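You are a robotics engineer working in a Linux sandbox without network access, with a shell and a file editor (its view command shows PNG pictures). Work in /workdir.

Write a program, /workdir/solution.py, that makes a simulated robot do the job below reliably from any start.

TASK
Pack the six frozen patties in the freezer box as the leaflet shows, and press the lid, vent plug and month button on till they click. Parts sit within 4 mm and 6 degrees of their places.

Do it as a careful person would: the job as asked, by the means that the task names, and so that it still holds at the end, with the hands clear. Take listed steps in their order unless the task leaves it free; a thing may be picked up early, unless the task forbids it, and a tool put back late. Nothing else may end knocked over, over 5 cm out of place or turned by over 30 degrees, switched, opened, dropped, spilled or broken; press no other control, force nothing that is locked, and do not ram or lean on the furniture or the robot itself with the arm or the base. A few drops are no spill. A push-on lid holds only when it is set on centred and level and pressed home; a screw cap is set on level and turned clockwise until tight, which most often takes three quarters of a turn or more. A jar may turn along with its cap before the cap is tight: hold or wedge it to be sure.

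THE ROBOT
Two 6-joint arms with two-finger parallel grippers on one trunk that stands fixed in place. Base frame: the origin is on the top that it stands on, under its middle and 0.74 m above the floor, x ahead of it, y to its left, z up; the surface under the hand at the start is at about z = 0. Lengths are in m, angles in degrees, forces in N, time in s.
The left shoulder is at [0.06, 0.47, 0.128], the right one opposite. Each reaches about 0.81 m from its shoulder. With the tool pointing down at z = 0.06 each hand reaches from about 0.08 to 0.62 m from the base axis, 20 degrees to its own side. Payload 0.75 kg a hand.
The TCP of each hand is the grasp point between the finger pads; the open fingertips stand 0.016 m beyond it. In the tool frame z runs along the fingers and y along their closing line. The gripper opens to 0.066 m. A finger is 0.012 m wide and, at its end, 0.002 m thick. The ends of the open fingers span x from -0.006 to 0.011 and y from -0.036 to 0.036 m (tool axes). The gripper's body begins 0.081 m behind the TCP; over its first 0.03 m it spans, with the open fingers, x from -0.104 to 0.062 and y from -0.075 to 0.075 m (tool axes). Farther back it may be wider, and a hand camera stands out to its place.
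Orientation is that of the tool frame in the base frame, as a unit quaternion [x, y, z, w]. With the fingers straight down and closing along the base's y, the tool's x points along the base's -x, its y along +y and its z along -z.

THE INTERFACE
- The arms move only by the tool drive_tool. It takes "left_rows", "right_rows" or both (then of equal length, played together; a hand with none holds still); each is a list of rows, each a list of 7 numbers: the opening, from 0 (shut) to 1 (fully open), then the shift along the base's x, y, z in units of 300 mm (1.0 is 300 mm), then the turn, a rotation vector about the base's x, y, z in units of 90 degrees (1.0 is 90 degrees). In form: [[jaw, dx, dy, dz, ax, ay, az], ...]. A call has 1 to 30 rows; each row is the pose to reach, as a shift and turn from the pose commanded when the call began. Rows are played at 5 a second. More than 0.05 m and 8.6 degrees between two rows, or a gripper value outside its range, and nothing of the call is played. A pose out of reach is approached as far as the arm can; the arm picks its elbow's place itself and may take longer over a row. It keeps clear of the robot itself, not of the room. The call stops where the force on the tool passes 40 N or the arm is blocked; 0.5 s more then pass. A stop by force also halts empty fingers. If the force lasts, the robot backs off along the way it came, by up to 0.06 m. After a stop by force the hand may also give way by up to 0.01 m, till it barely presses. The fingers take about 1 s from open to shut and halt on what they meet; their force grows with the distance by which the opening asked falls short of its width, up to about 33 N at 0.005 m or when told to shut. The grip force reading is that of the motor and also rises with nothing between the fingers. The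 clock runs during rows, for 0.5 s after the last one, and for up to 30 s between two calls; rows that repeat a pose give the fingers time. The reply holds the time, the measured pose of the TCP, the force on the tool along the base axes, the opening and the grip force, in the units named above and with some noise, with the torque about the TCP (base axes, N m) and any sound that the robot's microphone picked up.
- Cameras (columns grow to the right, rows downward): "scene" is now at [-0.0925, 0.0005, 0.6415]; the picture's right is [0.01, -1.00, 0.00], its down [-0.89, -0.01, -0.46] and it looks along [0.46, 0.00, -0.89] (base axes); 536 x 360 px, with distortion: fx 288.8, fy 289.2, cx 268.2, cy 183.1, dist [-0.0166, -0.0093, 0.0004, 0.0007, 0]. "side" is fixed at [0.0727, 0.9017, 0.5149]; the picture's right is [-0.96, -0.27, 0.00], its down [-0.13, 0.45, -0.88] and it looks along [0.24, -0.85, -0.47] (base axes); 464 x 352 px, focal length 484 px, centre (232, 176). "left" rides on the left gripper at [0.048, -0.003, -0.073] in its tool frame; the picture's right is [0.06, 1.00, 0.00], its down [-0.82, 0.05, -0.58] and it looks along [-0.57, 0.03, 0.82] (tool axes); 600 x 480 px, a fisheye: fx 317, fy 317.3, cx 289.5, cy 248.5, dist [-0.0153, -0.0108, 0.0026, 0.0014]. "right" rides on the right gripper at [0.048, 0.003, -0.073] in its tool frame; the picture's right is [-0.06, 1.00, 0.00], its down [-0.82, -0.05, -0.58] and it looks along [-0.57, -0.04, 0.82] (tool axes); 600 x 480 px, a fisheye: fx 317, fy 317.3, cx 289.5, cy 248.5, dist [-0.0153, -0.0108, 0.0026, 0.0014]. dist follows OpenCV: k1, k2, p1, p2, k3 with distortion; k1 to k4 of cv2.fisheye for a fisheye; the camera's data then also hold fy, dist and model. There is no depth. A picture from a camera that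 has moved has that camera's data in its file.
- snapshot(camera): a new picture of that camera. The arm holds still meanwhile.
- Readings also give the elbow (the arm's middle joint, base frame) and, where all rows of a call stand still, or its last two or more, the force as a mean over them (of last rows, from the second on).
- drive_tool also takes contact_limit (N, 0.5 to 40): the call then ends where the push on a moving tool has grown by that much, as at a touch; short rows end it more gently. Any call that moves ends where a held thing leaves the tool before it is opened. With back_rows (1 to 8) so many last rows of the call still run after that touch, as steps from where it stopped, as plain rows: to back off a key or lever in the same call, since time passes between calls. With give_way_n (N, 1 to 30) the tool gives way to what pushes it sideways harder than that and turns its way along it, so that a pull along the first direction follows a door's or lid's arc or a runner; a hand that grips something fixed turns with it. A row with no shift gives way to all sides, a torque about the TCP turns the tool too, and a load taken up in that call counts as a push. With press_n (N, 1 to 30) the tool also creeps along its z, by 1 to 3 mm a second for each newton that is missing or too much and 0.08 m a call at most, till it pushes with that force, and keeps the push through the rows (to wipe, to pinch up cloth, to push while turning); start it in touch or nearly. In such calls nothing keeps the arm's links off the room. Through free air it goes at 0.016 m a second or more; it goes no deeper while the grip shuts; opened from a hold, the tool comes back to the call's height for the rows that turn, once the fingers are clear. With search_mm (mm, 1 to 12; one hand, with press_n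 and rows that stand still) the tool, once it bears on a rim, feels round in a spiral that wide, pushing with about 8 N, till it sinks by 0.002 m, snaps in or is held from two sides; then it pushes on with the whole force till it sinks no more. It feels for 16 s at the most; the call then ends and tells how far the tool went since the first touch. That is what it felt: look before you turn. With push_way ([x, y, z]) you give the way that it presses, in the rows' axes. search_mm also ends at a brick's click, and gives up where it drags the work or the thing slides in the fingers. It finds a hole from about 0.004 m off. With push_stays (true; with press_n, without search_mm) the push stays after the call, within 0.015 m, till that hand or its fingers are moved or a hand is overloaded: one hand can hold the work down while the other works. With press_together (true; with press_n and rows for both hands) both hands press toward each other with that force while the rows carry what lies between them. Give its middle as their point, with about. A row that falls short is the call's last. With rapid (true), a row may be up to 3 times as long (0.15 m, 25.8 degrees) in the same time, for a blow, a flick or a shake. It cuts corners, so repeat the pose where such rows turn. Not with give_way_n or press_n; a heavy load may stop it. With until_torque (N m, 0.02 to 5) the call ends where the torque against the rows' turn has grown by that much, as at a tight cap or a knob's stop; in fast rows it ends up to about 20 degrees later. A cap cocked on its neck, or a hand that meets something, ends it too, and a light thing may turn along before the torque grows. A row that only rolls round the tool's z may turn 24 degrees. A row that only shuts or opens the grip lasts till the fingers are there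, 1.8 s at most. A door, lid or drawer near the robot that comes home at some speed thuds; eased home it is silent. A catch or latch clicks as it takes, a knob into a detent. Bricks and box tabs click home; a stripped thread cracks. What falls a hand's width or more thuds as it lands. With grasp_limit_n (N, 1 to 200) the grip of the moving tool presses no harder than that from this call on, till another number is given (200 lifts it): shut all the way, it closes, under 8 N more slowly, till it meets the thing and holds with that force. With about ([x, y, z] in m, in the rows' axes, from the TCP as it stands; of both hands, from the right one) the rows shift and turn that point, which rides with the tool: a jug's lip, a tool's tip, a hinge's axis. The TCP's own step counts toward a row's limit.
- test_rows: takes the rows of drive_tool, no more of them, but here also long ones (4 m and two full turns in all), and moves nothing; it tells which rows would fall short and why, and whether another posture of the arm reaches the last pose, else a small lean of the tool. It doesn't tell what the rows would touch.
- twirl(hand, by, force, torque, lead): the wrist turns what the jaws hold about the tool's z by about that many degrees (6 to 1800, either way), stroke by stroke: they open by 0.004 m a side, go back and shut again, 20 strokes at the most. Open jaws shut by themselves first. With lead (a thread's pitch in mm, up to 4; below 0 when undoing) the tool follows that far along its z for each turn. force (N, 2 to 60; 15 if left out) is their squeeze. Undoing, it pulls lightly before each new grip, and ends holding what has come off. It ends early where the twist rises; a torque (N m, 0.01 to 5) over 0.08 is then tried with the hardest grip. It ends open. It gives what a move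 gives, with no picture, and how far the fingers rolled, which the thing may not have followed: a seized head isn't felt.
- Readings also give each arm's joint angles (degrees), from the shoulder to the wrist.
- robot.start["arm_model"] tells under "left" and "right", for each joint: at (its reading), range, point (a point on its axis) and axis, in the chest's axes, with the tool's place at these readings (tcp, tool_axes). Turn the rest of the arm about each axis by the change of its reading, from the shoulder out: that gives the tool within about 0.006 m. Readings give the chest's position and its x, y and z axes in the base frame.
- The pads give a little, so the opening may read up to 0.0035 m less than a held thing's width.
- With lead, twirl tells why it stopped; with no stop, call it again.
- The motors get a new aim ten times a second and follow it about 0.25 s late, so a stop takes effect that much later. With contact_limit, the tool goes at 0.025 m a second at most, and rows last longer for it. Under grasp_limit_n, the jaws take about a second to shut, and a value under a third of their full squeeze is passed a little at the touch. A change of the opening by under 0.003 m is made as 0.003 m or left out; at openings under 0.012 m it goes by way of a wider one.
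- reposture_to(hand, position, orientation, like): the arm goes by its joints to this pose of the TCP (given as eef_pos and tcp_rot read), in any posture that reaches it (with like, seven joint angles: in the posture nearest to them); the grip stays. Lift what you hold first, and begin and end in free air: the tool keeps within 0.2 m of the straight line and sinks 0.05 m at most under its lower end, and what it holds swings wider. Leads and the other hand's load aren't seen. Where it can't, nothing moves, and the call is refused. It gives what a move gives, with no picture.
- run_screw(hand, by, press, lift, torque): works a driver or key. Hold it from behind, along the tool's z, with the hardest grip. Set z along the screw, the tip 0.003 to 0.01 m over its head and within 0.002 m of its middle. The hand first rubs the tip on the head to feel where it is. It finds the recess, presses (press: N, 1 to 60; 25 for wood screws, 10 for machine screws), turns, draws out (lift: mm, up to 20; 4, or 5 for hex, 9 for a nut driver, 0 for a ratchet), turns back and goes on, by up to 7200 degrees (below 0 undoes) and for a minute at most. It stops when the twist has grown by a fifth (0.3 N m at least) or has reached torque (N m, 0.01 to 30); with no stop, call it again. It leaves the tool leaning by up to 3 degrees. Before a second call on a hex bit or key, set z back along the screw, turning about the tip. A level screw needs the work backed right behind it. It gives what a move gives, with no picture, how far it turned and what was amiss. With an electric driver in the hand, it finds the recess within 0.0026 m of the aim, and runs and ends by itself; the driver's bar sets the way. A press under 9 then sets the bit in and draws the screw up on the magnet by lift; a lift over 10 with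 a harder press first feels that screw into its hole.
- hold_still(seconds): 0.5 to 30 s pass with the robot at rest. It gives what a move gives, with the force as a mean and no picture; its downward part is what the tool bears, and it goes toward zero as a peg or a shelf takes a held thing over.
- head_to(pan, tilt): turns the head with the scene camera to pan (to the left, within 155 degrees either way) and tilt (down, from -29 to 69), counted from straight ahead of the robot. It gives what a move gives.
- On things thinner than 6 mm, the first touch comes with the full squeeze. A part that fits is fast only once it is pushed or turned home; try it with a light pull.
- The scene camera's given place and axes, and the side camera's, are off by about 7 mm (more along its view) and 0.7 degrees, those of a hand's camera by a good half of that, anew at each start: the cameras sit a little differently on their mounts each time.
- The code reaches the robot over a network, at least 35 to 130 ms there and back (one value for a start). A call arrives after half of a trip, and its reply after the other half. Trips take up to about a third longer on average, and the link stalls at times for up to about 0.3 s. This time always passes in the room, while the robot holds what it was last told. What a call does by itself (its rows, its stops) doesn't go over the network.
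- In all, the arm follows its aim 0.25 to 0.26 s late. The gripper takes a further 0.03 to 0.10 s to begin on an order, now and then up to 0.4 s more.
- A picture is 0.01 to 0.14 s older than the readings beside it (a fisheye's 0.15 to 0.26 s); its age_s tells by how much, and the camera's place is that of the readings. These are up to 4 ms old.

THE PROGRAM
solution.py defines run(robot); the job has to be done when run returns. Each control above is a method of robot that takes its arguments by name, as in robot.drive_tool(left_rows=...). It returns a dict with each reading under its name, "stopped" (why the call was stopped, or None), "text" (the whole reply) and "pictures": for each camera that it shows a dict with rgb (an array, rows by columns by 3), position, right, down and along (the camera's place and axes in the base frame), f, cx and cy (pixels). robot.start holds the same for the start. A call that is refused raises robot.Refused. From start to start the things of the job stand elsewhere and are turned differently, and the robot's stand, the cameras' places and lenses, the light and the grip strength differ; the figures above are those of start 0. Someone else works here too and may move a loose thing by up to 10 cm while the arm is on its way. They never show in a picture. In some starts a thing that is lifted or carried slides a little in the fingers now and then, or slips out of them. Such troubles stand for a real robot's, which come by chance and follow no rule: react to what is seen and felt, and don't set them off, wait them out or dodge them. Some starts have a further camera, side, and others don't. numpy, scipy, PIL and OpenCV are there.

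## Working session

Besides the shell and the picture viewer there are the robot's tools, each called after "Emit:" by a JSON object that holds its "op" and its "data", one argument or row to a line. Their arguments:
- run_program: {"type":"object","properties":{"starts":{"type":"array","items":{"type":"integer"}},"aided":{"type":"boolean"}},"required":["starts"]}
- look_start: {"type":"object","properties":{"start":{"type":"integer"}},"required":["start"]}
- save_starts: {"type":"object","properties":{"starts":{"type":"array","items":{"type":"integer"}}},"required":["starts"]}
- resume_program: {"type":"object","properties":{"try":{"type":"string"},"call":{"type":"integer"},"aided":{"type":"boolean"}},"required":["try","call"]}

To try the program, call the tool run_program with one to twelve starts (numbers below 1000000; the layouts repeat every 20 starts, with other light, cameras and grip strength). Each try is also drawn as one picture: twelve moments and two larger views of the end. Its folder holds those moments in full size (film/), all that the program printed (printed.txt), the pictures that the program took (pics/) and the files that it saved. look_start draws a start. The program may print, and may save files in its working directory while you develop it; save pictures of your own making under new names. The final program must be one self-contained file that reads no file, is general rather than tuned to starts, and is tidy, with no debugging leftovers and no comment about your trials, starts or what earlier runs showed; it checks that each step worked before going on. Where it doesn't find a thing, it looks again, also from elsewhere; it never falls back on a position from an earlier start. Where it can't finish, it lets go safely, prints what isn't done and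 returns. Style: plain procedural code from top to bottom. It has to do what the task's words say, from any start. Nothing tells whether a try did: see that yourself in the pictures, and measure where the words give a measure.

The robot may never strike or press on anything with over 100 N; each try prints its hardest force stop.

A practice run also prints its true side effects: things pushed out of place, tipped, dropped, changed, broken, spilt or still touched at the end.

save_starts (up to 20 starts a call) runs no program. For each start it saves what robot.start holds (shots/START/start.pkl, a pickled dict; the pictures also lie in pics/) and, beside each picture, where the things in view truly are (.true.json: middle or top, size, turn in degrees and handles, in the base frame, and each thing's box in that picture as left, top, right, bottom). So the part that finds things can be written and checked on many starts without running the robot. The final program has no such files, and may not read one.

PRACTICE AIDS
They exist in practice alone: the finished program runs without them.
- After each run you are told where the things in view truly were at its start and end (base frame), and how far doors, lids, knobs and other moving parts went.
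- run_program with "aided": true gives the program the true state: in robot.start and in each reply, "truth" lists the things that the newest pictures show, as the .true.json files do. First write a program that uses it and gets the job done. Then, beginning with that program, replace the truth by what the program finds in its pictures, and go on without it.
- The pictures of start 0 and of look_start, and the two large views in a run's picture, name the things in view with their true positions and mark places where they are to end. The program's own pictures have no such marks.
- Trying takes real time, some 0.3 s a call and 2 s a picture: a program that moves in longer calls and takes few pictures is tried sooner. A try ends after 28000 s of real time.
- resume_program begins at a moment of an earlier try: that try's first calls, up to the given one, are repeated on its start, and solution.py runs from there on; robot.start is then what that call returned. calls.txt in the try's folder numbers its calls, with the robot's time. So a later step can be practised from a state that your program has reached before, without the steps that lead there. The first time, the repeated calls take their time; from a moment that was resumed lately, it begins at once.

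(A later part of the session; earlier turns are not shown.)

```bash
cd /workdir && ls src dev runs && wc -l src/*.py && cat dev/b.sh && cat src/a_geom.py
```

```text
dev:
an1.py
an2.py
an3.py
an4.py
an5.py
an6.py
b.sh
b0.sh
bx.py
cal1.pkl
cal1.py
cap_range.py
capgeo.py
chk.py
col.py
col2.py
col3.py
crop.py
det.py
det2.py
dims.py
dl.py
dr.py
drop.py
f2.py
final_candidate.py
fing.pkl
fingcal.py
hooks.py
job0.py
judge.py
kin.py
leaf.py
margins.py
mk.py
probe_fine.py
probe_lib.py
probe_reach.py
rd.py
refit.py
show.py
src_v1
st.py
t1.py
t10.py
t11.py
t12.py
t13.py
t14.py
t15.py
t16.py
t17.py
t18.py
t19.py
t2.py
t20.py
t21.py
t22.py
t3.py
t4.py
t5.py
t6.py
t7.py
t8.py
t9.py
tw_caps.py
tw_drop.py
tw_fling.py
tw_offset.py
tw_res1.py
tw_res2.py
tw_tumble.py
u.py
vis0.py

runs:
017_start103
017_start105
017_start114
017_start119
018_start109
018_start111
018_start112
018_start113
018_start115
018_start116
019_start112
019_start113
019_start115
019_start116
020_start115
021_start120
021_start121
021_start122
022_start123
022_start124
022_start125
022_start126
022_start127
022_start128
022_start129
022_start130
022_start131
022_start132
023_start123
023_start125
023_start127
023_start129
023_start130
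023_start132
024_start1000
024_start1001
024_start1002
024_start1013
024_start1014
024_start1015
024_start1016
024_start1017
024_start1018
024_start1019
025_start1023
025_start1024
025_start1025
025_start1026
025_start1027
025_start1028
025_start1029
025_start1030
025_start1031
025_start1032
026_start2000
026_start2001
026_start2002
026_start2013
026_start2014
026_start2015
026_start2016
026_start2017
026_start2018
026_start2019
027_start2019
028_start2019
029_start101
029_start119
030_start203
030_start205
030_start206
030_start208
030_start214
030_start219

src:
a_geom.py
b_edges.py
c_find.py
d_arm.py
e_look.py
f_job.py
  191 src/a_geom.py
  277 src/b_edges.py
   90 src/c_find.py
  292 src/d_arm.py
  201 src/e_look.py
  571 src/f_job.py
 1622 total
cd /workdir; python3 dev/mk.py "$@"
"""Packs three racks and six patties into the freezer box, and presses on lid, vent plug and month button.

The head's camera finds the parts by colour and outline. A hand's camera then locates each part and its seat
exactly, by fitting a model of its edges, which also corrects the arm's readings. Every part is checked once it is
set in, by sight or by its click, and a step that goes wrong is tried again after a new look at the table.

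Poses are 4 x 4 matrices, in the base frame unless told otherwise. Lengths are in metres.
"""

from itertools import product

import cv2
import numpy as np
from numpy.linalg import inv, norm
from scipy.spatial import ConvexHull
from scipy.spatial.transform import Rotation

# ---------------------------------------------------------------- poses

UP = np.array([0.0, 0.0, 1.0])
FINGERS_DOWN = np.diag([-1.0, 1.0, -1.0, 1.0])


def twist(d):
    """The pose with shift d[:3] and rotation vector d[3:]."""
    pose = np.eye(4)
    pose[:3, :3] = cv2.Rodrigues(np.array(d[3:6], float))[0]
    pose[:3, 3] = d[:3]
    return pose


def untwist(pose):
    return np.r_[pose[:3, 3], Rotation.from_matrix(pose[:3, :3]).as_rotvec()]


def frame(x=0.0, y=0.0, z=0.0, yaw=0.0):
    return twist([x, y, z, 0.0, 0.0, np.radians(yaw)])


def from_axes(axes, position):
    return twist(np.r_[position, Rotation.from_matrix(np.array(axes).T).as_rotvec()])


def gap(goal, pose):
    """Shift and turn, in base axes, that take pose to goal."""
    turn = Rotation.from_matrix(goal[:3, :3] @ pose[:3, :3].T).as_rotvec()
    return np.r_[goal[:3, 3] - pose[:3, 3], turn]


def shifted(pose, d):
    """The pose shifted by d[:3] and turned by d[3:], both in base axes."""
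    out = pose.copy()
    out[:3, 3] += d[:3]
    if len(d) > 3:
        out[:3, :3] = Rotation.from_rotvec(d[3:]).as_matrix() @ pose[:3, :3]
    return out


def lattice(xs, ys, zs=(0.0,)):
    """All points with these coordinates, indexed by x, y and z."""
    return np.stack(np.meshgrid(xs, ys, zs, indexing="ij"), -1)


def at_height(pose, z):
    return shifted(pose, [0, 0, z - pose[2, 3]])


def mapped(pose, points):
    return np.asarray(points) @ pose[:3, :3].T + pose[:3, 3]


def yaw_of(pose):
    """Turn about the vertical in degrees; holds for things and for the tool pointing down."""
    return np.degrees(np.arctan2(-pose[0, 1], pose[1, 1]))


def tilt_of(pose):
    return np.degrees(np.arccos(min(1.0, abs(pose[2, 2]))))


def levelled(pose):
    return frame(*pose[:3, 3], yaw_of(pose))


def wrapped(angle, period=360.0):
    return (angle + period / 2) % period - period / 2


def apart(a, b):
    """Level distance between two poses."""
    return norm(a[:2, 3] - b[:2, 3])


# ---------------------------------------------------------------- cameras


def camera_pose(pic):
    return from_axes([pic["right"], pic["down"], pic["along"]], pic["position"])


def project(pic, points):
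    """Pixels of points given in the camera's frame."""
    x, y, z = points[..., 0], points[..., 1], points[..., 2]
    k = pic.get("dist", np.zeros(5))
    if pic.get("model") == "fisheye":
        r = np.hypot(x, y) + 1e-12
        t = np.minimum(np.arctan2(r, z), 1.5)
        t2 = t * t
        scale = t * (1 + t2 * (k[0] + t2 * (k[1] + t2 * (k[2] + t2 * k[3])))) / r
        a, b = x * scale, y * scale
    else:
        a, b = x / np.maximum(z, 1e-3), y / np.maximum(z, 1e-3)
        r2 = np.minimum(a * a + b * b, 2.5)
        scale = 1 + r2 * (k[0] + r2 * (k[1] + r2 * k[4]))
        a, b = (a * scale + 2 * k[2] * a * b + k[3] * (r2 + 2 * a * a),
                b * scale + k[2] * (r2 + 2 * b * b) + 2 * k[3] * a * b)
    return np.stack([pic["f"] * a + pic["cx"], pic.get("fy", pic["f"]) * b + pic["cy"]], -1)


def in_picture(pic, uv, margin=4):
    rows, cols = pic["rgb"].shape[:2]
    ok = (uv[..., 0] > margin) & (uv[..., 0] < cols - 1 - margin)
    ok &= (uv[..., 1] > margin) & (uv[..., 1] < rows - 1 - margin)
    if pic.get("model") == "fisheye":
        ok &= np.hypot(uv[..., 0] - pic["cx"], uv[..., 1] - pic["cy"]) < pic["f"]
    return ok


def sample(image, uv):
    """The image's values at a two-dimensional array of pixels."""
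    uv = uv.astype(np.float32)
    return cv2.remap(image, uv[..., 0], uv[..., 1], cv2.INTER_LINEAR, borderMode=cv2.BORDER_REPLICATE)


def smooth(pic, sigma=0.7):
    key = ("smooth", sigma)
    if key not in pic:
        pic[key] = cv2.GaussianBlur(pic["rgb"].astype(np.float32), (0, 0), sigma)
    return pic[key]


# ---------------------------------------------------------------- solids that hide what lies behind them


def solid(points, grow=0.0):
    """The planes that bound the convex hull of the points."""
    planes = np.unique(np.round(ConvexHull(points).equations, 7), axis=0)
    planes[:, 3] -= grow
    return planes


def block(cx, cy, hx, hy, z0, z1, grow=0.0):
    return solid([[cx + a * hx, cy + b * hy, z] for a in (1, -1) for b in (1, -1) for z in (z0, z1)], grow)


def drum(cx, cy, radius, z0, z1, grow=0.0):
    turn = np.arange(16) * np.pi / 8
    return solid([[cx + radius * np.cos(a), cy + radius * np.sin(a), z] for a in turn for z in (z0, z1)], grow)


def blocked(planes, eye, points, reach=1.0):
    """Whether the line from the eye, up to reach times the way to each point, meets the solid."""
    start = planes[:, :3] @ eye + planes[:, 3]
    rate = (points - eye) @ planes[:, :3].T
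    t = -start / np.where(abs(rate) < 1e-12, 1e-12, rate)
    return np.maximum(np.where(rate < 0, t, 0).max(1), 0) < np.minimum(np.where(rate >= 0, t, 99).min(1), reach)


def hidden(covers, points):
    """Which points (camera frame) lie behind one of the covers, each a pose and its solids."""
    out = np.zeros(len(points), bool)
    for pose, solids in covers:
        back = inv(pose)
        local = mapped(back, points)
        for planes in solids:
            out |= blocked(planes, back[:3, 3], local)
    return out


def gripper_solids(opening):
    blade = [[0.008, 0, 0.016], [-0.0023, 0, 0.016], [0.008, 0.002, 0.016], [-0.0023, 0.002, 0.016],
             [-0.0207, 0.005, -0.035], [-0.0207, 0.02, -0.035], [0.0136, 0.0163, -0.015], [0.0136, 0, -0.015],
             [0.016, 0, -0.035], [0.016, 0.02, -0.035]]
    root = [[x, y, z] for y in (0.003, 0.023) for x, z in
            [(0.016, -0.026), (0.027, -0.036), (0.029, -0.046), (0.024, -0.085), (-0.028, -0.085), (-0.028, -0.048),
             (-0.0207, -0.035)]]
    solids = [solid((np.array(part) + [0, opening / 2, 0]) * [1, side, 1], 0.0013)
              for part in (blade, root) for side in (1, -1)]
    return solids + [block(-0.041, 0, 0.069, 0.09, -0.12, -0.079)]
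```

```bash
cd /workdir && cat src/b_edges.py src/c_find.py
```

```text
# ---------------------------------------------------------------- edge models
# An edge point is a row: place (3), the normals of the two faces that meet there (3 + 3), and its look.

WHITE, GROOVE, BLUE, SPOT, CLEAR, TOP, BLACK, GLINT, MEAT, RED, YELLOW, CHAMFER = range(12)
STEP, LINE, ANY = range(3)
# look: weights of red, green and blue; shape of the profile; judged by hue alone; an outline only;
# the contrast that counts half; scatter in pixels; roughness of the edge in metres
LOOKS = np.array([
    [0.0, 0.0, 1.0, STEP, 0, 1, 0.20, 0.5, 0],
    [-0.33, -0.33, -0.33, LINE, 0, 0, 0.03, 1.2, 0],
    [-1.0, 0.0, 1.0, STEP, 0, 1, 0.30, 0.5, 0],
    [1.0, 0.0, -1.0, STEP, 0, 0, 0.50, 0.4, 0],
    [-1.0, 0.0, 1.0, STEP, 1, 1, 0.07, 0.7, 0],
    [0.33, 0.33, 0.33, STEP, 0, 0, 0.08, 1.0, 0],
    [-0.33, -0.33, -0.33, STEP, 0, 0, 0.30, 0.5, 0],
    [-1.0, 0.0, 1.0, LINE, 1, 0, 0.025, 0.7, 0],
    [0.0, 0.0, 0.0, ANY, 0, 1, 0.15, 0.8, 0.0007],
    [1.0, -1.0, 0.0, STEP, 0, 1, 0.20, 0.6, 0],
    [0.0, 1.0, -1.0, STEP, 0, 1, 0.20, 0.6, 0],
    [0.0, 0.0, 0.0, ANY, 0, 0, 0.09, 0.6, 0],
])


def line_edge(a, b, first, second, look, step=0.004, trim=0.003):
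    a, b = np.array(a, float), np.array(b, float)
    length = norm(b - a)
    count = max(2, int((length - 2 * trim) / step + 1.41))
    share = np.linspace(trim / length, 1 - trim / length, count)[:, None]
    return np.c_[a + (b - a) * share, np.tile(np.r_[first, second, look], (count, 1))]


def square_edge(cx, cy, hx, hy, z, face, look, trim=0.003):
    sides = []
    for s in (1, -1):
        sides.append(line_edge([cx + s * hx, cy - hy, z], [cx + s * hx, cy + hy, z], face, [s, 0, 0], look, trim=trim))
        sides.append(line_edge([cx - hx, cy + s * hy, z], [cx + hx, cy + s * hy, z], face, [0, s, 0], look, trim=trim))
    return np.vstack(sides)


def upright_edges(cx, cy, hx, hy, z0, z1, look):
    edges = []
    for a, b in product((1, -1), (1, -1)):
        x, y = cx + a * hx, cy + b * hy
        edges.append(line_edge([x, y, z0], [x, y, z1], [a, 0, 0], [0, b, 0], look))
    return np.vstack(edges)


def circle_edge(cx, cy, radius, z, face, look, count=36):
    turn = np.arange(count) * 2 * np.pi / count
    out = np.c_[np.cos(turn), np.sin(turn), np.zeros(count)]
    return np.c_[out * radius + [cx, cy, z], np.tile(face, (count, 1)), out, np.full(count, look)]


# Sizes of the parts. A rack's and a round part's origin is the middle of its underside,
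# the box's the middle of its rim and the lid's the middle of its top face.
BOX_X, BOX_Y, BOX_HEIGHT, BOX_WALL, BOX_FLOOR = 0.086, 0.055, 0.073, 0.003, 0.004
RACK_X, RACK_Y, RACK_HEIGHT, RACK_PLATE = 0.0815, 0.0505, 0.022, 0.004
RING_X, RING_RADIUS = 0.0435, 0.0305
LID_X, LID_Y, LID_DEPTH, LID_HANDLE, LID_PLATE = 0.09, 0.059, 0.012, 0.017, 0.004
PEG_X = {"plug": -0.0544, "button": 0.0544}
SPOT_RADIUS = {"plug": 0.015, "button": 0.021}
RADIUS = {"patty": 0.0266, "plug": 0.012, "button": 0.018}
HEIGHT = {"patty": 0.016, "plug": 0.0145, "button": 0.0145}
HOLE_RADIUS = 0.0054
UPRIGHT, ON_SIDE, UPSIDE_DOWN = range(3)  # how plug or button lies, in quarter turns


def rack_model():
    edges = [square_edge(0, 0, RACK_X, RACK_Y, RACK_PLATE, UP, WHITE, 0.01),
             square_edge(0, 0, RACK_X, RACK_Y, 0, -UP, WHITE, 0.01),
             square_edge(0, 0, 0.0037, 0.0275, RACK_HEIGHT, UP, TOP, 0.002)]
    solids = [block(0, 0, 0.004, 0.028, 0, RACK_HEIGHT)]
    for a in (1, -1):
        edges.append(circle_edge(a * RING_X, 0, RING_RADIUS, RACK_PLATE + 0.0005, UP, GROOVE))
        for b in (1, -1):
            post = (a * (RACK_X - 0.004), b * (RACK_Y - 0.004), 0.004, 0.004)
            edges.append(square_edge(*post, RACK_HEIGHT, UP, WHITE, 0.002))
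            edges.append(upright_edges(*post, RACK_PLATE, RACK_HEIGHT, WHITE))
            solids.append(block(*post, 0, RACK_HEIGHT))
    return {"edges": np.vstack(edges), "solids": solids + [block(0, 0, RACK_X, RACK_Y, 0, RACK_PLATE)]}


def lid_model():
    edges = [square_edge(0, 0, LID_X, LID_Y, 0, UP, BLUE), square_edge(0, 0, LID_X, LID_Y, -LID_DEPTH, -UP, BLUE)]
    edges += [circle_edge(PEG_X[kind], 0, SPOT_RADIUS[kind], 0, UP, SPOT, 32) for kind in PEG_X]
    return {"edges": np.vstack(edges),
            "solids": [block(0, 0, 0.007, 0.025, 0, LID_HANDLE), block(0, 0, LID_X, LID_Y, -LID_DEPTH, 0)]}


def box_model():
    edges = [square_edge(0, 0, BOX_X, BOX_Y, 0, UP, CLEAR, 0.006),
             square_edge(0, 0, BOX_X, BOX_Y, -BOX_HEIGHT, -UP, CLEAR, 0.006),
             upright_edges(0, 0, BOX_X - 0.0006, BOX_Y - 0.0006, -BOX_HEIGHT, 0, CLEAR),
             square_edge(0, 0, BOX_X - 0.0012, BOX_Y - 0.0012, 0, UP, GLINT, 0.006)]
    return {"edges": np.vstack(edges), "solids": []}


def patty_model():
    radius, top = RADIUS["patty"], HEIGHT["patty"] - 0.002
    edges = [circle_edge(0, 0, radius, top, UP, MEAT, 60), circle_edge(0, 0, radius, 0.002, -UP, MEAT, 60)]
    return {"edges": np.vstack(edges), "solids": [drum(0, 0, radius, 0.002, top)]}


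def cap_model(kind, look):
    """A solid, chamfered top over a skirt that lets some light through."""
    radius, top = RADIUS[kind], HEIGHT[kind]
    shoulder = circle_edge(0, 0, radius, top - 0.0018, UP, CHAMFER, 40)
    edges = [circle_edge(0, 0, radius - 0.0015, top, UP, CHAMFER, 60), shoulder[:, [0, 1, 2, 6, 7, 8, 3, 4, 5, 9]],
             circle_edge(0, 0, radius, top - 0.0018, UP, look, 60), circle_edge(0, 0, radius, 0, -UP, look, 60)]
    return {"edges": np.vstack(edges), "solids": []}


def tipped(kind, lie, new_lie, angle):
    """How a cap's frame moves when it turns about its middle by this angle, from one way to lie to another."""
    before, after = (RADIUS[kind] if way == ON_SIDE else HEIGHT[kind] / 2 for way in (lie, new_lie))
    return frame(z=after) @ twist([0, 0, 0, 0, np.radians(angle), 0]) @ frame(z=-before)


def tumbled_model(kind, look, lie):
    """A cap with its hole and its sides, over an origin on the table. On its side, its top faces along x."""
    edges = [cap_model(kind, look)["edges"], circle_edge(0, 0, RADIUS[kind], 0, -UP, CHAMFER, 40),
             circle_edge(0, 0, HOLE_RADIUS, 0, -UP, BLACK, 40)]
    for yaw in range(0, 360, 10):
        first, middle, second = (frame(yaw=yaw + half)[:3, 0] for half in (-5, 0, 5))
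        foot = RADIUS[kind] * middle
        edges.append(line_edge(foot, foot + (HEIGHT[kind] - 0.0018) * UP, first, second, look, 0.001, 0.001))
    edges, pose = np.vstack(edges), tipped(kind, UPRIGHT, lie, 90 * lie)
    normals = (edges[:, 3:9].reshape(-1, 3) @ pose[:3, :3].T).reshape(-1, 6)
    return {"edges": np.c_[mapped(pose, edges[:, :3]), normals, edges[:, 9]], "solids": []}


def finger_model(opening):
    near, far = [0.008, 0, 0.016], [-0.0023, 0, 0.016]
    lines = [(near, far, [0, -1, 1]), (far, [-0.0207, 0.0051, -0.035], [-1, -1, 0]),
             ([0.008, 0.0008, 0.016], [0.0136, 0.0163, -0.015], [0, 1, 1])]
    edges = []
    for side in (1, -1):
        for a, b, out in lines:
            a, b = (np.array([a, b]) + [0, opening / 2, 0]) * [1, side, 1]
            along = (b - a) / norm(b - a)
            face = np.cross(along, np.array(out) * [1, side, 1])
            out = np.cross(face, along)
            face *= np.sign(face @ ([0.048, 0, -0.073] - a))
            edges.append(line_edge(a, b, face / norm(face), out / norm(out), BLACK, 0.0016, 0.002))
    return {"edges": np.vstack(edges), "solids": []}


MODELS = {"box": box_model(), "rack": rack_model(), "lid": lid_model(), "patty": patty_model(),
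          "plug": cap_model("plug", RED), "button": cap_model("button", YELLOW)}
COVERS = {kind: [drum(0, 0, RADIUS[kind], 0, HEIGHT[kind], 0.0015)] if kind in RADIUS
          else [planes - [0, 0, 0, 0.0015] for planes in MODELS[kind]["solids"]] for kind in MODELS}
TUMBLED = {(kind, lie): tumbled_model(kind, look, lie)
           for kind, look in (("plug", RED), ("button", YELLOW)) for lie in (ON_SIDE, UPSIDE_DOWN)}
LEAST_SHARE = {"box": 0.5, "rack": 0.45, "lid": 0.6, "patty": 0.75, "plug": 0.5, "button": 0.5}


def model_of(thing):
    return TUMBLED[thing["kind"], thing["lie"]] if thing["lie"] else MODELS[thing["kind"]]


# ---------------------------------------------------------------- fitting a model to a picture

# How far edges are sought (pixels), how loosely they are matched step by step (pixels), and from how many guesses.
FIT_STAGES = ((12, (4, 3, 3, 2, 2, 1.5, 1.2, 1.2), 48), (7, (1.5, 1.2, 1.0), 1), (7, (1.0, 1.0), 1))


def edges_in_view(pic, pose, model, covers):
    """The model's edge points that the camera sees when the thing has this pose in the camera's frame."""
    edges = model["edges"]
    eye = inv(pose)[:3, 3]
    sight = eye - edges[:, :3]
    first, second = (sight * edges[:, 3:6]).sum(1) > 0, (sight * edges[:, 6:9]).sum(1) > 0
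    outline = LOOKS[edges[:, 9].astype(int), 5] > 0
    facing = np.where(outline, first != second, first)
    edges, outline = edges[facing], outline[facing]
    ok = np.ones(len(edges), bool)
    beside = edges[:, :3] + 0.0006 * (edges[:, 3:6] + edges[:, 6:9])
    for planes in model["solids"]:
        ok &= ~blocked(planes, eye, beside, np.where(outline, 2.0, 1.0))
    points = mapped(pose, edges[:, :3])
    return edges[ok & ~hidden(covers, points) & in_picture(pic, project(pic, points))]


def edge_geometry(pic, pose, edges):
    """Pixels, outward normals, and how the pixels move with a small twist of the thing."""
    points, tiny = edges[:, :3], 1e-5
    uv = project(pic, mapped(pose, points))
    rate = np.stack([project(pic, mapped(pose, points + tiny * axis)) - uv for axis in np.eye(3)], -1) / tiny
    along = np.einsum("nij,nj->ni", rate, np.cross(edges[:, 3:6], edges[:, 6:9]))
    normal = np.c_[-along[:, 1], along[:, 0]] / (norm(along, axis=1)[:, None] + 1e-9)
    outward = edges[:, 3:6] * LOOKS[edges[:, 9].astype(int), 5:6] + edges[:, 6:9]
    normal *= np.sign(np.einsum("ni,nij,nj->n", normal, rate, outward))[:, None]
    return uv, normal, np.concatenate([rate, np.cross(points[:, None, :], rate)], -1)


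def contrast(inner, middle, outer, looks):
    """How strongly colours taken across an edge show the edge's look, in units of that look's contrast."""
    shape, hue = looks[..., 3], looks[..., 4] > 0
    level = np.maximum(inner.mean(-1), outer.mean(-1)) + 15
    a, m, b = ((c * looks[..., :3]).sum(-1) / np.where(hue, c.mean(-1) + 15, 1.0) for c in (inner, middle, outer))
    raw = np.where(shape == STEP, a - b, np.where(shape == LINE, m - np.maximum(a, b), norm(inner - outer, axis=-1)))
    return raw, np.maximum(raw / np.where(hue, 1.0, level) / looks[..., 6], 0)


def edge_peaks(pic, uv, normal, looks, reach):
    """For each edge point the likeliest places along its normal (pixels), and their weights."""
    steps = np.arange(-reach - 3, reach + 3.01, 0.5)
    along = np.c_[-normal[:, 1], normal[:, 0]][:, None]
    spots = uv[:, None] + steps[None, :, None] * normal[:, None]
    colours = sum(sample(smooth(pic), spots + k * along) for k in (-2.4, -0.8, 0.8, 2.4)) / 4
    centre = np.arange(6, len(steps) - 6)
    half = np.where(looks[:, 3] == LINE, 6, 3)[:, None]
    rows = np.arange(len(uv))[:, None]
    inner, outer = colours[rows, centre - half], colours[rows, centre + half]
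    raw, strength = contrast(inner, colours[:, centre], outer, looks[:, None])
    before, here, after = raw[:, :-2], raw[:, 1:-1], raw[:, 2:]
    weight = ((here >= before) & (here > after)) * (strength ** 2 / (1 + strength ** 2))[:, 1:-1]
    place = steps[centre[1:-1]] + 0.25 * np.clip((before - after) / np.minimum(before - 2 * here + after, -1e-9), -1, 1)
    best = np.argsort(-weight, axis=1)[:, :4]
    return place[rows, best], weight[rows, best]


def search_edges(pic, pose, model, covers, span, turn):
    """The best match on a grid of level shifts (up to span) and turns (up to turn degrees)."""
    edges = edges_in_view(pic, pose, model, covers)
    edges = edges[::len(edges) // 120 + 1]
    if len(edges) < 8:
        return pose
    looks = LOOKS[edges[:, 9].astype(int)]
    grid = np.arange(-span, span + 1e-9, max(0.0015, span / 14))
    shifts = lattice(grid, grid).reshape(-1, 1, 3)
    best_score, best_pose = -1.0, pose
    for yaw in np.linspace(-turn, turn, 2 * int(np.ceil(turn / 2)) + 1):
        turned = pose @ frame(yaw=yaw)
        normal = edge_geometry(pic, turned, edges)[1]
        uv = project(pic, mapped(turned, edges[:, :3] + shifts))
        strength = contrast(*(sample(smooth(pic, 1.6), uv + k * normal) for k in (-4, 0, 4)), looks)[1]
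        score = (strength ** 2 / (1 + strength ** 2)).mean(1)
        if score.max() > best_score:
            best_score, best_pose = score.max(), turned @ frame(*shifts[score.argmax(), 0])
    return best_pose


def fit_edges(pic, pose, model, covers, expected, cov):
    """Draws the model from pose onto the picture's edges, under a prior round the expected pose.

    Gives the pose in the camera's frame, the share of edge points that found their edge, and the
    information that the edges alone hold about the pose; None if too little shows.
    """
    prior = inv(cov)
    for reach, widths, starts in FIT_STAGES:
        edges = edges_in_view(pic, pose, model, covers)
        if len(edges) < 12:
            return None
        looks = LOOKS[edges[:, 9].astype(int)]
        uv, normal, rate = edge_geometry(pic, pose, edges)
        rate = np.einsum("ni,nij->nj", normal, rate)
        rough = looks[:, 8] * norm(rate[:, :3], axis=1)
        place, weight = edge_peaks(pic, uv, normal, looks, reach)
        offset = untwist(inv(expected) @ pose)
        spread = np.linalg.cholesky(inv(prior + rate.T @ rate / len(rate) / 9.0))
        tries = np.random.default_rng(0).normal(size=(starts, 6)) @ spread.T
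        tries[0] = 0
        for width in widths:
            miss = (place - (tries @ rate.T)[:, :, None]) / np.hypot(width, rough)[:, None]
            near = weight * np.exp(-0.5 * miss ** 2)
            found = near.sum(2)
            aim = (near * place).sum(2) / (found + 1e-9)
            trust = found / (found + 0.3) / (looks[:, 7] ** 2 + rough ** 2 + (0.4 * width) ** 2) / 5
            info = (rate.T * trust[:, None]) @ rate
            tries = np.linalg.solve(info + prior, ((trust * aim) @ rate - prior @ offset)[..., None])[..., 0]
        away = tries + offset
        best = np.argmax(np.minimum(found, 1).sum(1) - 0.5 * ((away @ prior) * away).sum(1))
        pose = pose @ twist(tries[best])
    return {"pose": pose, "share": np.mean(found[best] > 0.3), "info": info[best]}


# ---------------------------------------------------------------- finding things by colour in the head's picture

CELL = 0.0025
GRID = lattice(np.arange(-0.1, 0.68, CELL), np.arange(-0.72, 0.72, CELL))[:, :, 0]
# Lowest and highest blueness, pinkness and lightness against the table's wood, and how soft these bounds are.
TINTS = {"wood": ([-0.2, -0.09, -0.7], [0.17, 0.05, 0.45], 0.02),
         "box": ([0.04, -0.04, -0.45], [0.17, 0.06, 0.35], 0.02),
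         "rack": ([0.14, -0.04, -0.25], [0.4, 0.11, 1.2], 0.03),
         "patty": ([-0.18, 0.05, -0.35], [0.12, 0.24, 0.8], 0.02),
         "lid": ([0.45, -0.4, -1.1], [1.4, 0.05, 0.3], 0.08),
         "plug": ([-1.1, 0.3, -2.4], [-0.15, 1.1, -0.05], 0.07),
         "button": ([-1.6, -1.5, -0.6], [-0.4, -0.35, 0.8], 0.1)}
LEAST_SCORE = {"rack": 0.6, "lid": 0.5, "patty": 0.67, "plug": 0.6, "button": 0.4}
LEAFLET_HALF_WIDTH = 0.21
HALF_SIZE = {"box": (BOX_X, BOX_Y), "rack": (RACK_X, RACK_Y), "lid": (LID_X, LID_Y)}


def tints_at(pic, height):
    """The picture laid flat at this height, as blueness, pinkness and lightness against the table's wood."""
    uv = project(pic, mapped(inv(camera_pose(pic)), GRID + height * UP))
    red, green, blue = np.log(sample(smooth(pic), uv) + 6).transpose(2, 0, 1)
    tints, shown = np.dstack([(blue - red) / 2, (blue + red) / 2 - green, green]), in_picture(pic, uv, 0)
    wood = shown & (abs(GRID[..., 0] - 0.22) < 0.2) & (abs(GRID[..., 1]) < 0.2)
    return np.where(shown[..., None], tints - np.median(tints[wood], axis=0), 0)


def likeness(tints, kind):
    low, high, soft = TINTS[kind]
    inside = np.minimum(tints - low, high - tints) / (soft * np.array([1, 1, 4]))
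    return np.clip(0.5 + 0.5 * inside.min(-1), 0, 1).astype(np.float32)


def outside(kind, pose, points):
    """How far points lie outside the footprint of a thing; below zero inside."""
    local = mapped(inv(levelled(pose)), points)[..., :2]
    if kind in RADIUS:
        return norm(local, axis=-1) - RADIUS[kind]
    beyond = abs(local) - HALF_SIZE[kind]
    return norm(np.maximum(beyond, 0), axis=-1) + np.minimum(beyond.max(-1), 0)


def band_mean(image, kind, yaw, inner, outer):
    """At each place, the image's mean over a band round the outline of a thing that stands there."""
    steps = np.arange(-48, 49) * CELL
    depth = outside(kind, frame(yaw=yaw), lattice(steps, steps)[:, :, 0])
    band = ((depth >= inner) & (depth < outer)).astype(np.float32)
    return cv2.filter2D(image, -1, band / band.sum())


def sightings(pic, kind, height, allowed):
    """The places where the thing's colour fills its outline and ends there, the best first."""
    tints = tints_at(pic, height)
    own = likeness(tints, kind)
    foreign = np.max([likeness(tints, other) for other in (kind, "rack", "lid", "patty")], axis=0)
    yaws, rim = ([0.0], 0.02) if kind in RADIUS else (np.arange(-90.0, 90.0, 6.0), 0.013)
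    scores = np.array([band_mean(own, kind, yaw, -0.025, -0.002) * (1 - band_mean(foreign, kind, yaw, 0.005, rim))
                       for yaw in yaws])
    score, found = scores.max(0) * allowed, []
    while len(found) < 8:
        peak = np.unravel_index(cv2.GaussianBlur(score, (0, 0), 1.5).argmax(), score.shape)
        if score[peak] < LEAST_SCORE[kind]:
            break
        found.append(frame(*GRID[peak][:2], height, yaws[scores[:, peak[0], peak[1]].argmax()]))
        score = score * (outside(kind, found[-1], GRID) > 0.02)
    return found


def sight_box(pic, allowed, filled):
    """Fits the box's outline round the likeliest patches of clear plastic and filling; the best fit comes first."""
    tints = tints_at(pic, BOX_HEIGHT / 2)
    own = np.max([likeness(tints, kind) for kind in (("box", "rack", "patty") if filled else ("box",))], axis=0)
    score = (cv2.GaussianBlur(own, (0, 0), 0.035 / CELL) - 0.8 * cv2.GaussianBlur(own, (0, 0), 0.09 / CELL)) * allowed
    camera, found = camera_pose(pic), []
    for _ in range(2):
        peak = np.unravel_index(score.argmax(), score.shape)
        pose = search_edges(pic, inv(camera) @ frame(*GRID[peak][:2], BOX_HEIGHT), MODELS["box"], [], 0.04, 90)
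        fit = fit_edges(pic, pose, MODELS["box"], [], pose, np.diag([0.008, 0.008, 0.004, 0.01, 0.01, 0.1]) ** 2)
        if fit and fit["share"] > 0.25:
            found.append((fit["share"] * score[peak], at_height(levelled(camera @ fit["pose"]), BOX_HEIGHT)))
        score = score * (norm(GRID - GRID[peak], axis=-1) > 0.1)
    return [pose for _, pose in sorted(found, key=lambda entry: -entry[0])]


def sight_leaflet(pic):
    """The middle of the leaflet's foot: where the wide stretch of printed paper at the back begins."""
    tints = tints_at(pic, 0.0)
    paper = np.maximum(likeness(tints, "rack"), likeness(tints, "lid"))
    stripes = cv2.blur(paper, (int(2 * LEAFLET_HALF_WIDTH / CELL), 1)) * (abs(GRID[..., 1]) < 0.25)
    behind = np.cumsum(stripes[::-1] - 0.4, axis=0)[::-1]
    return GRID[np.unravel_index(behind.argmax(), behind.shape)][:2]
```

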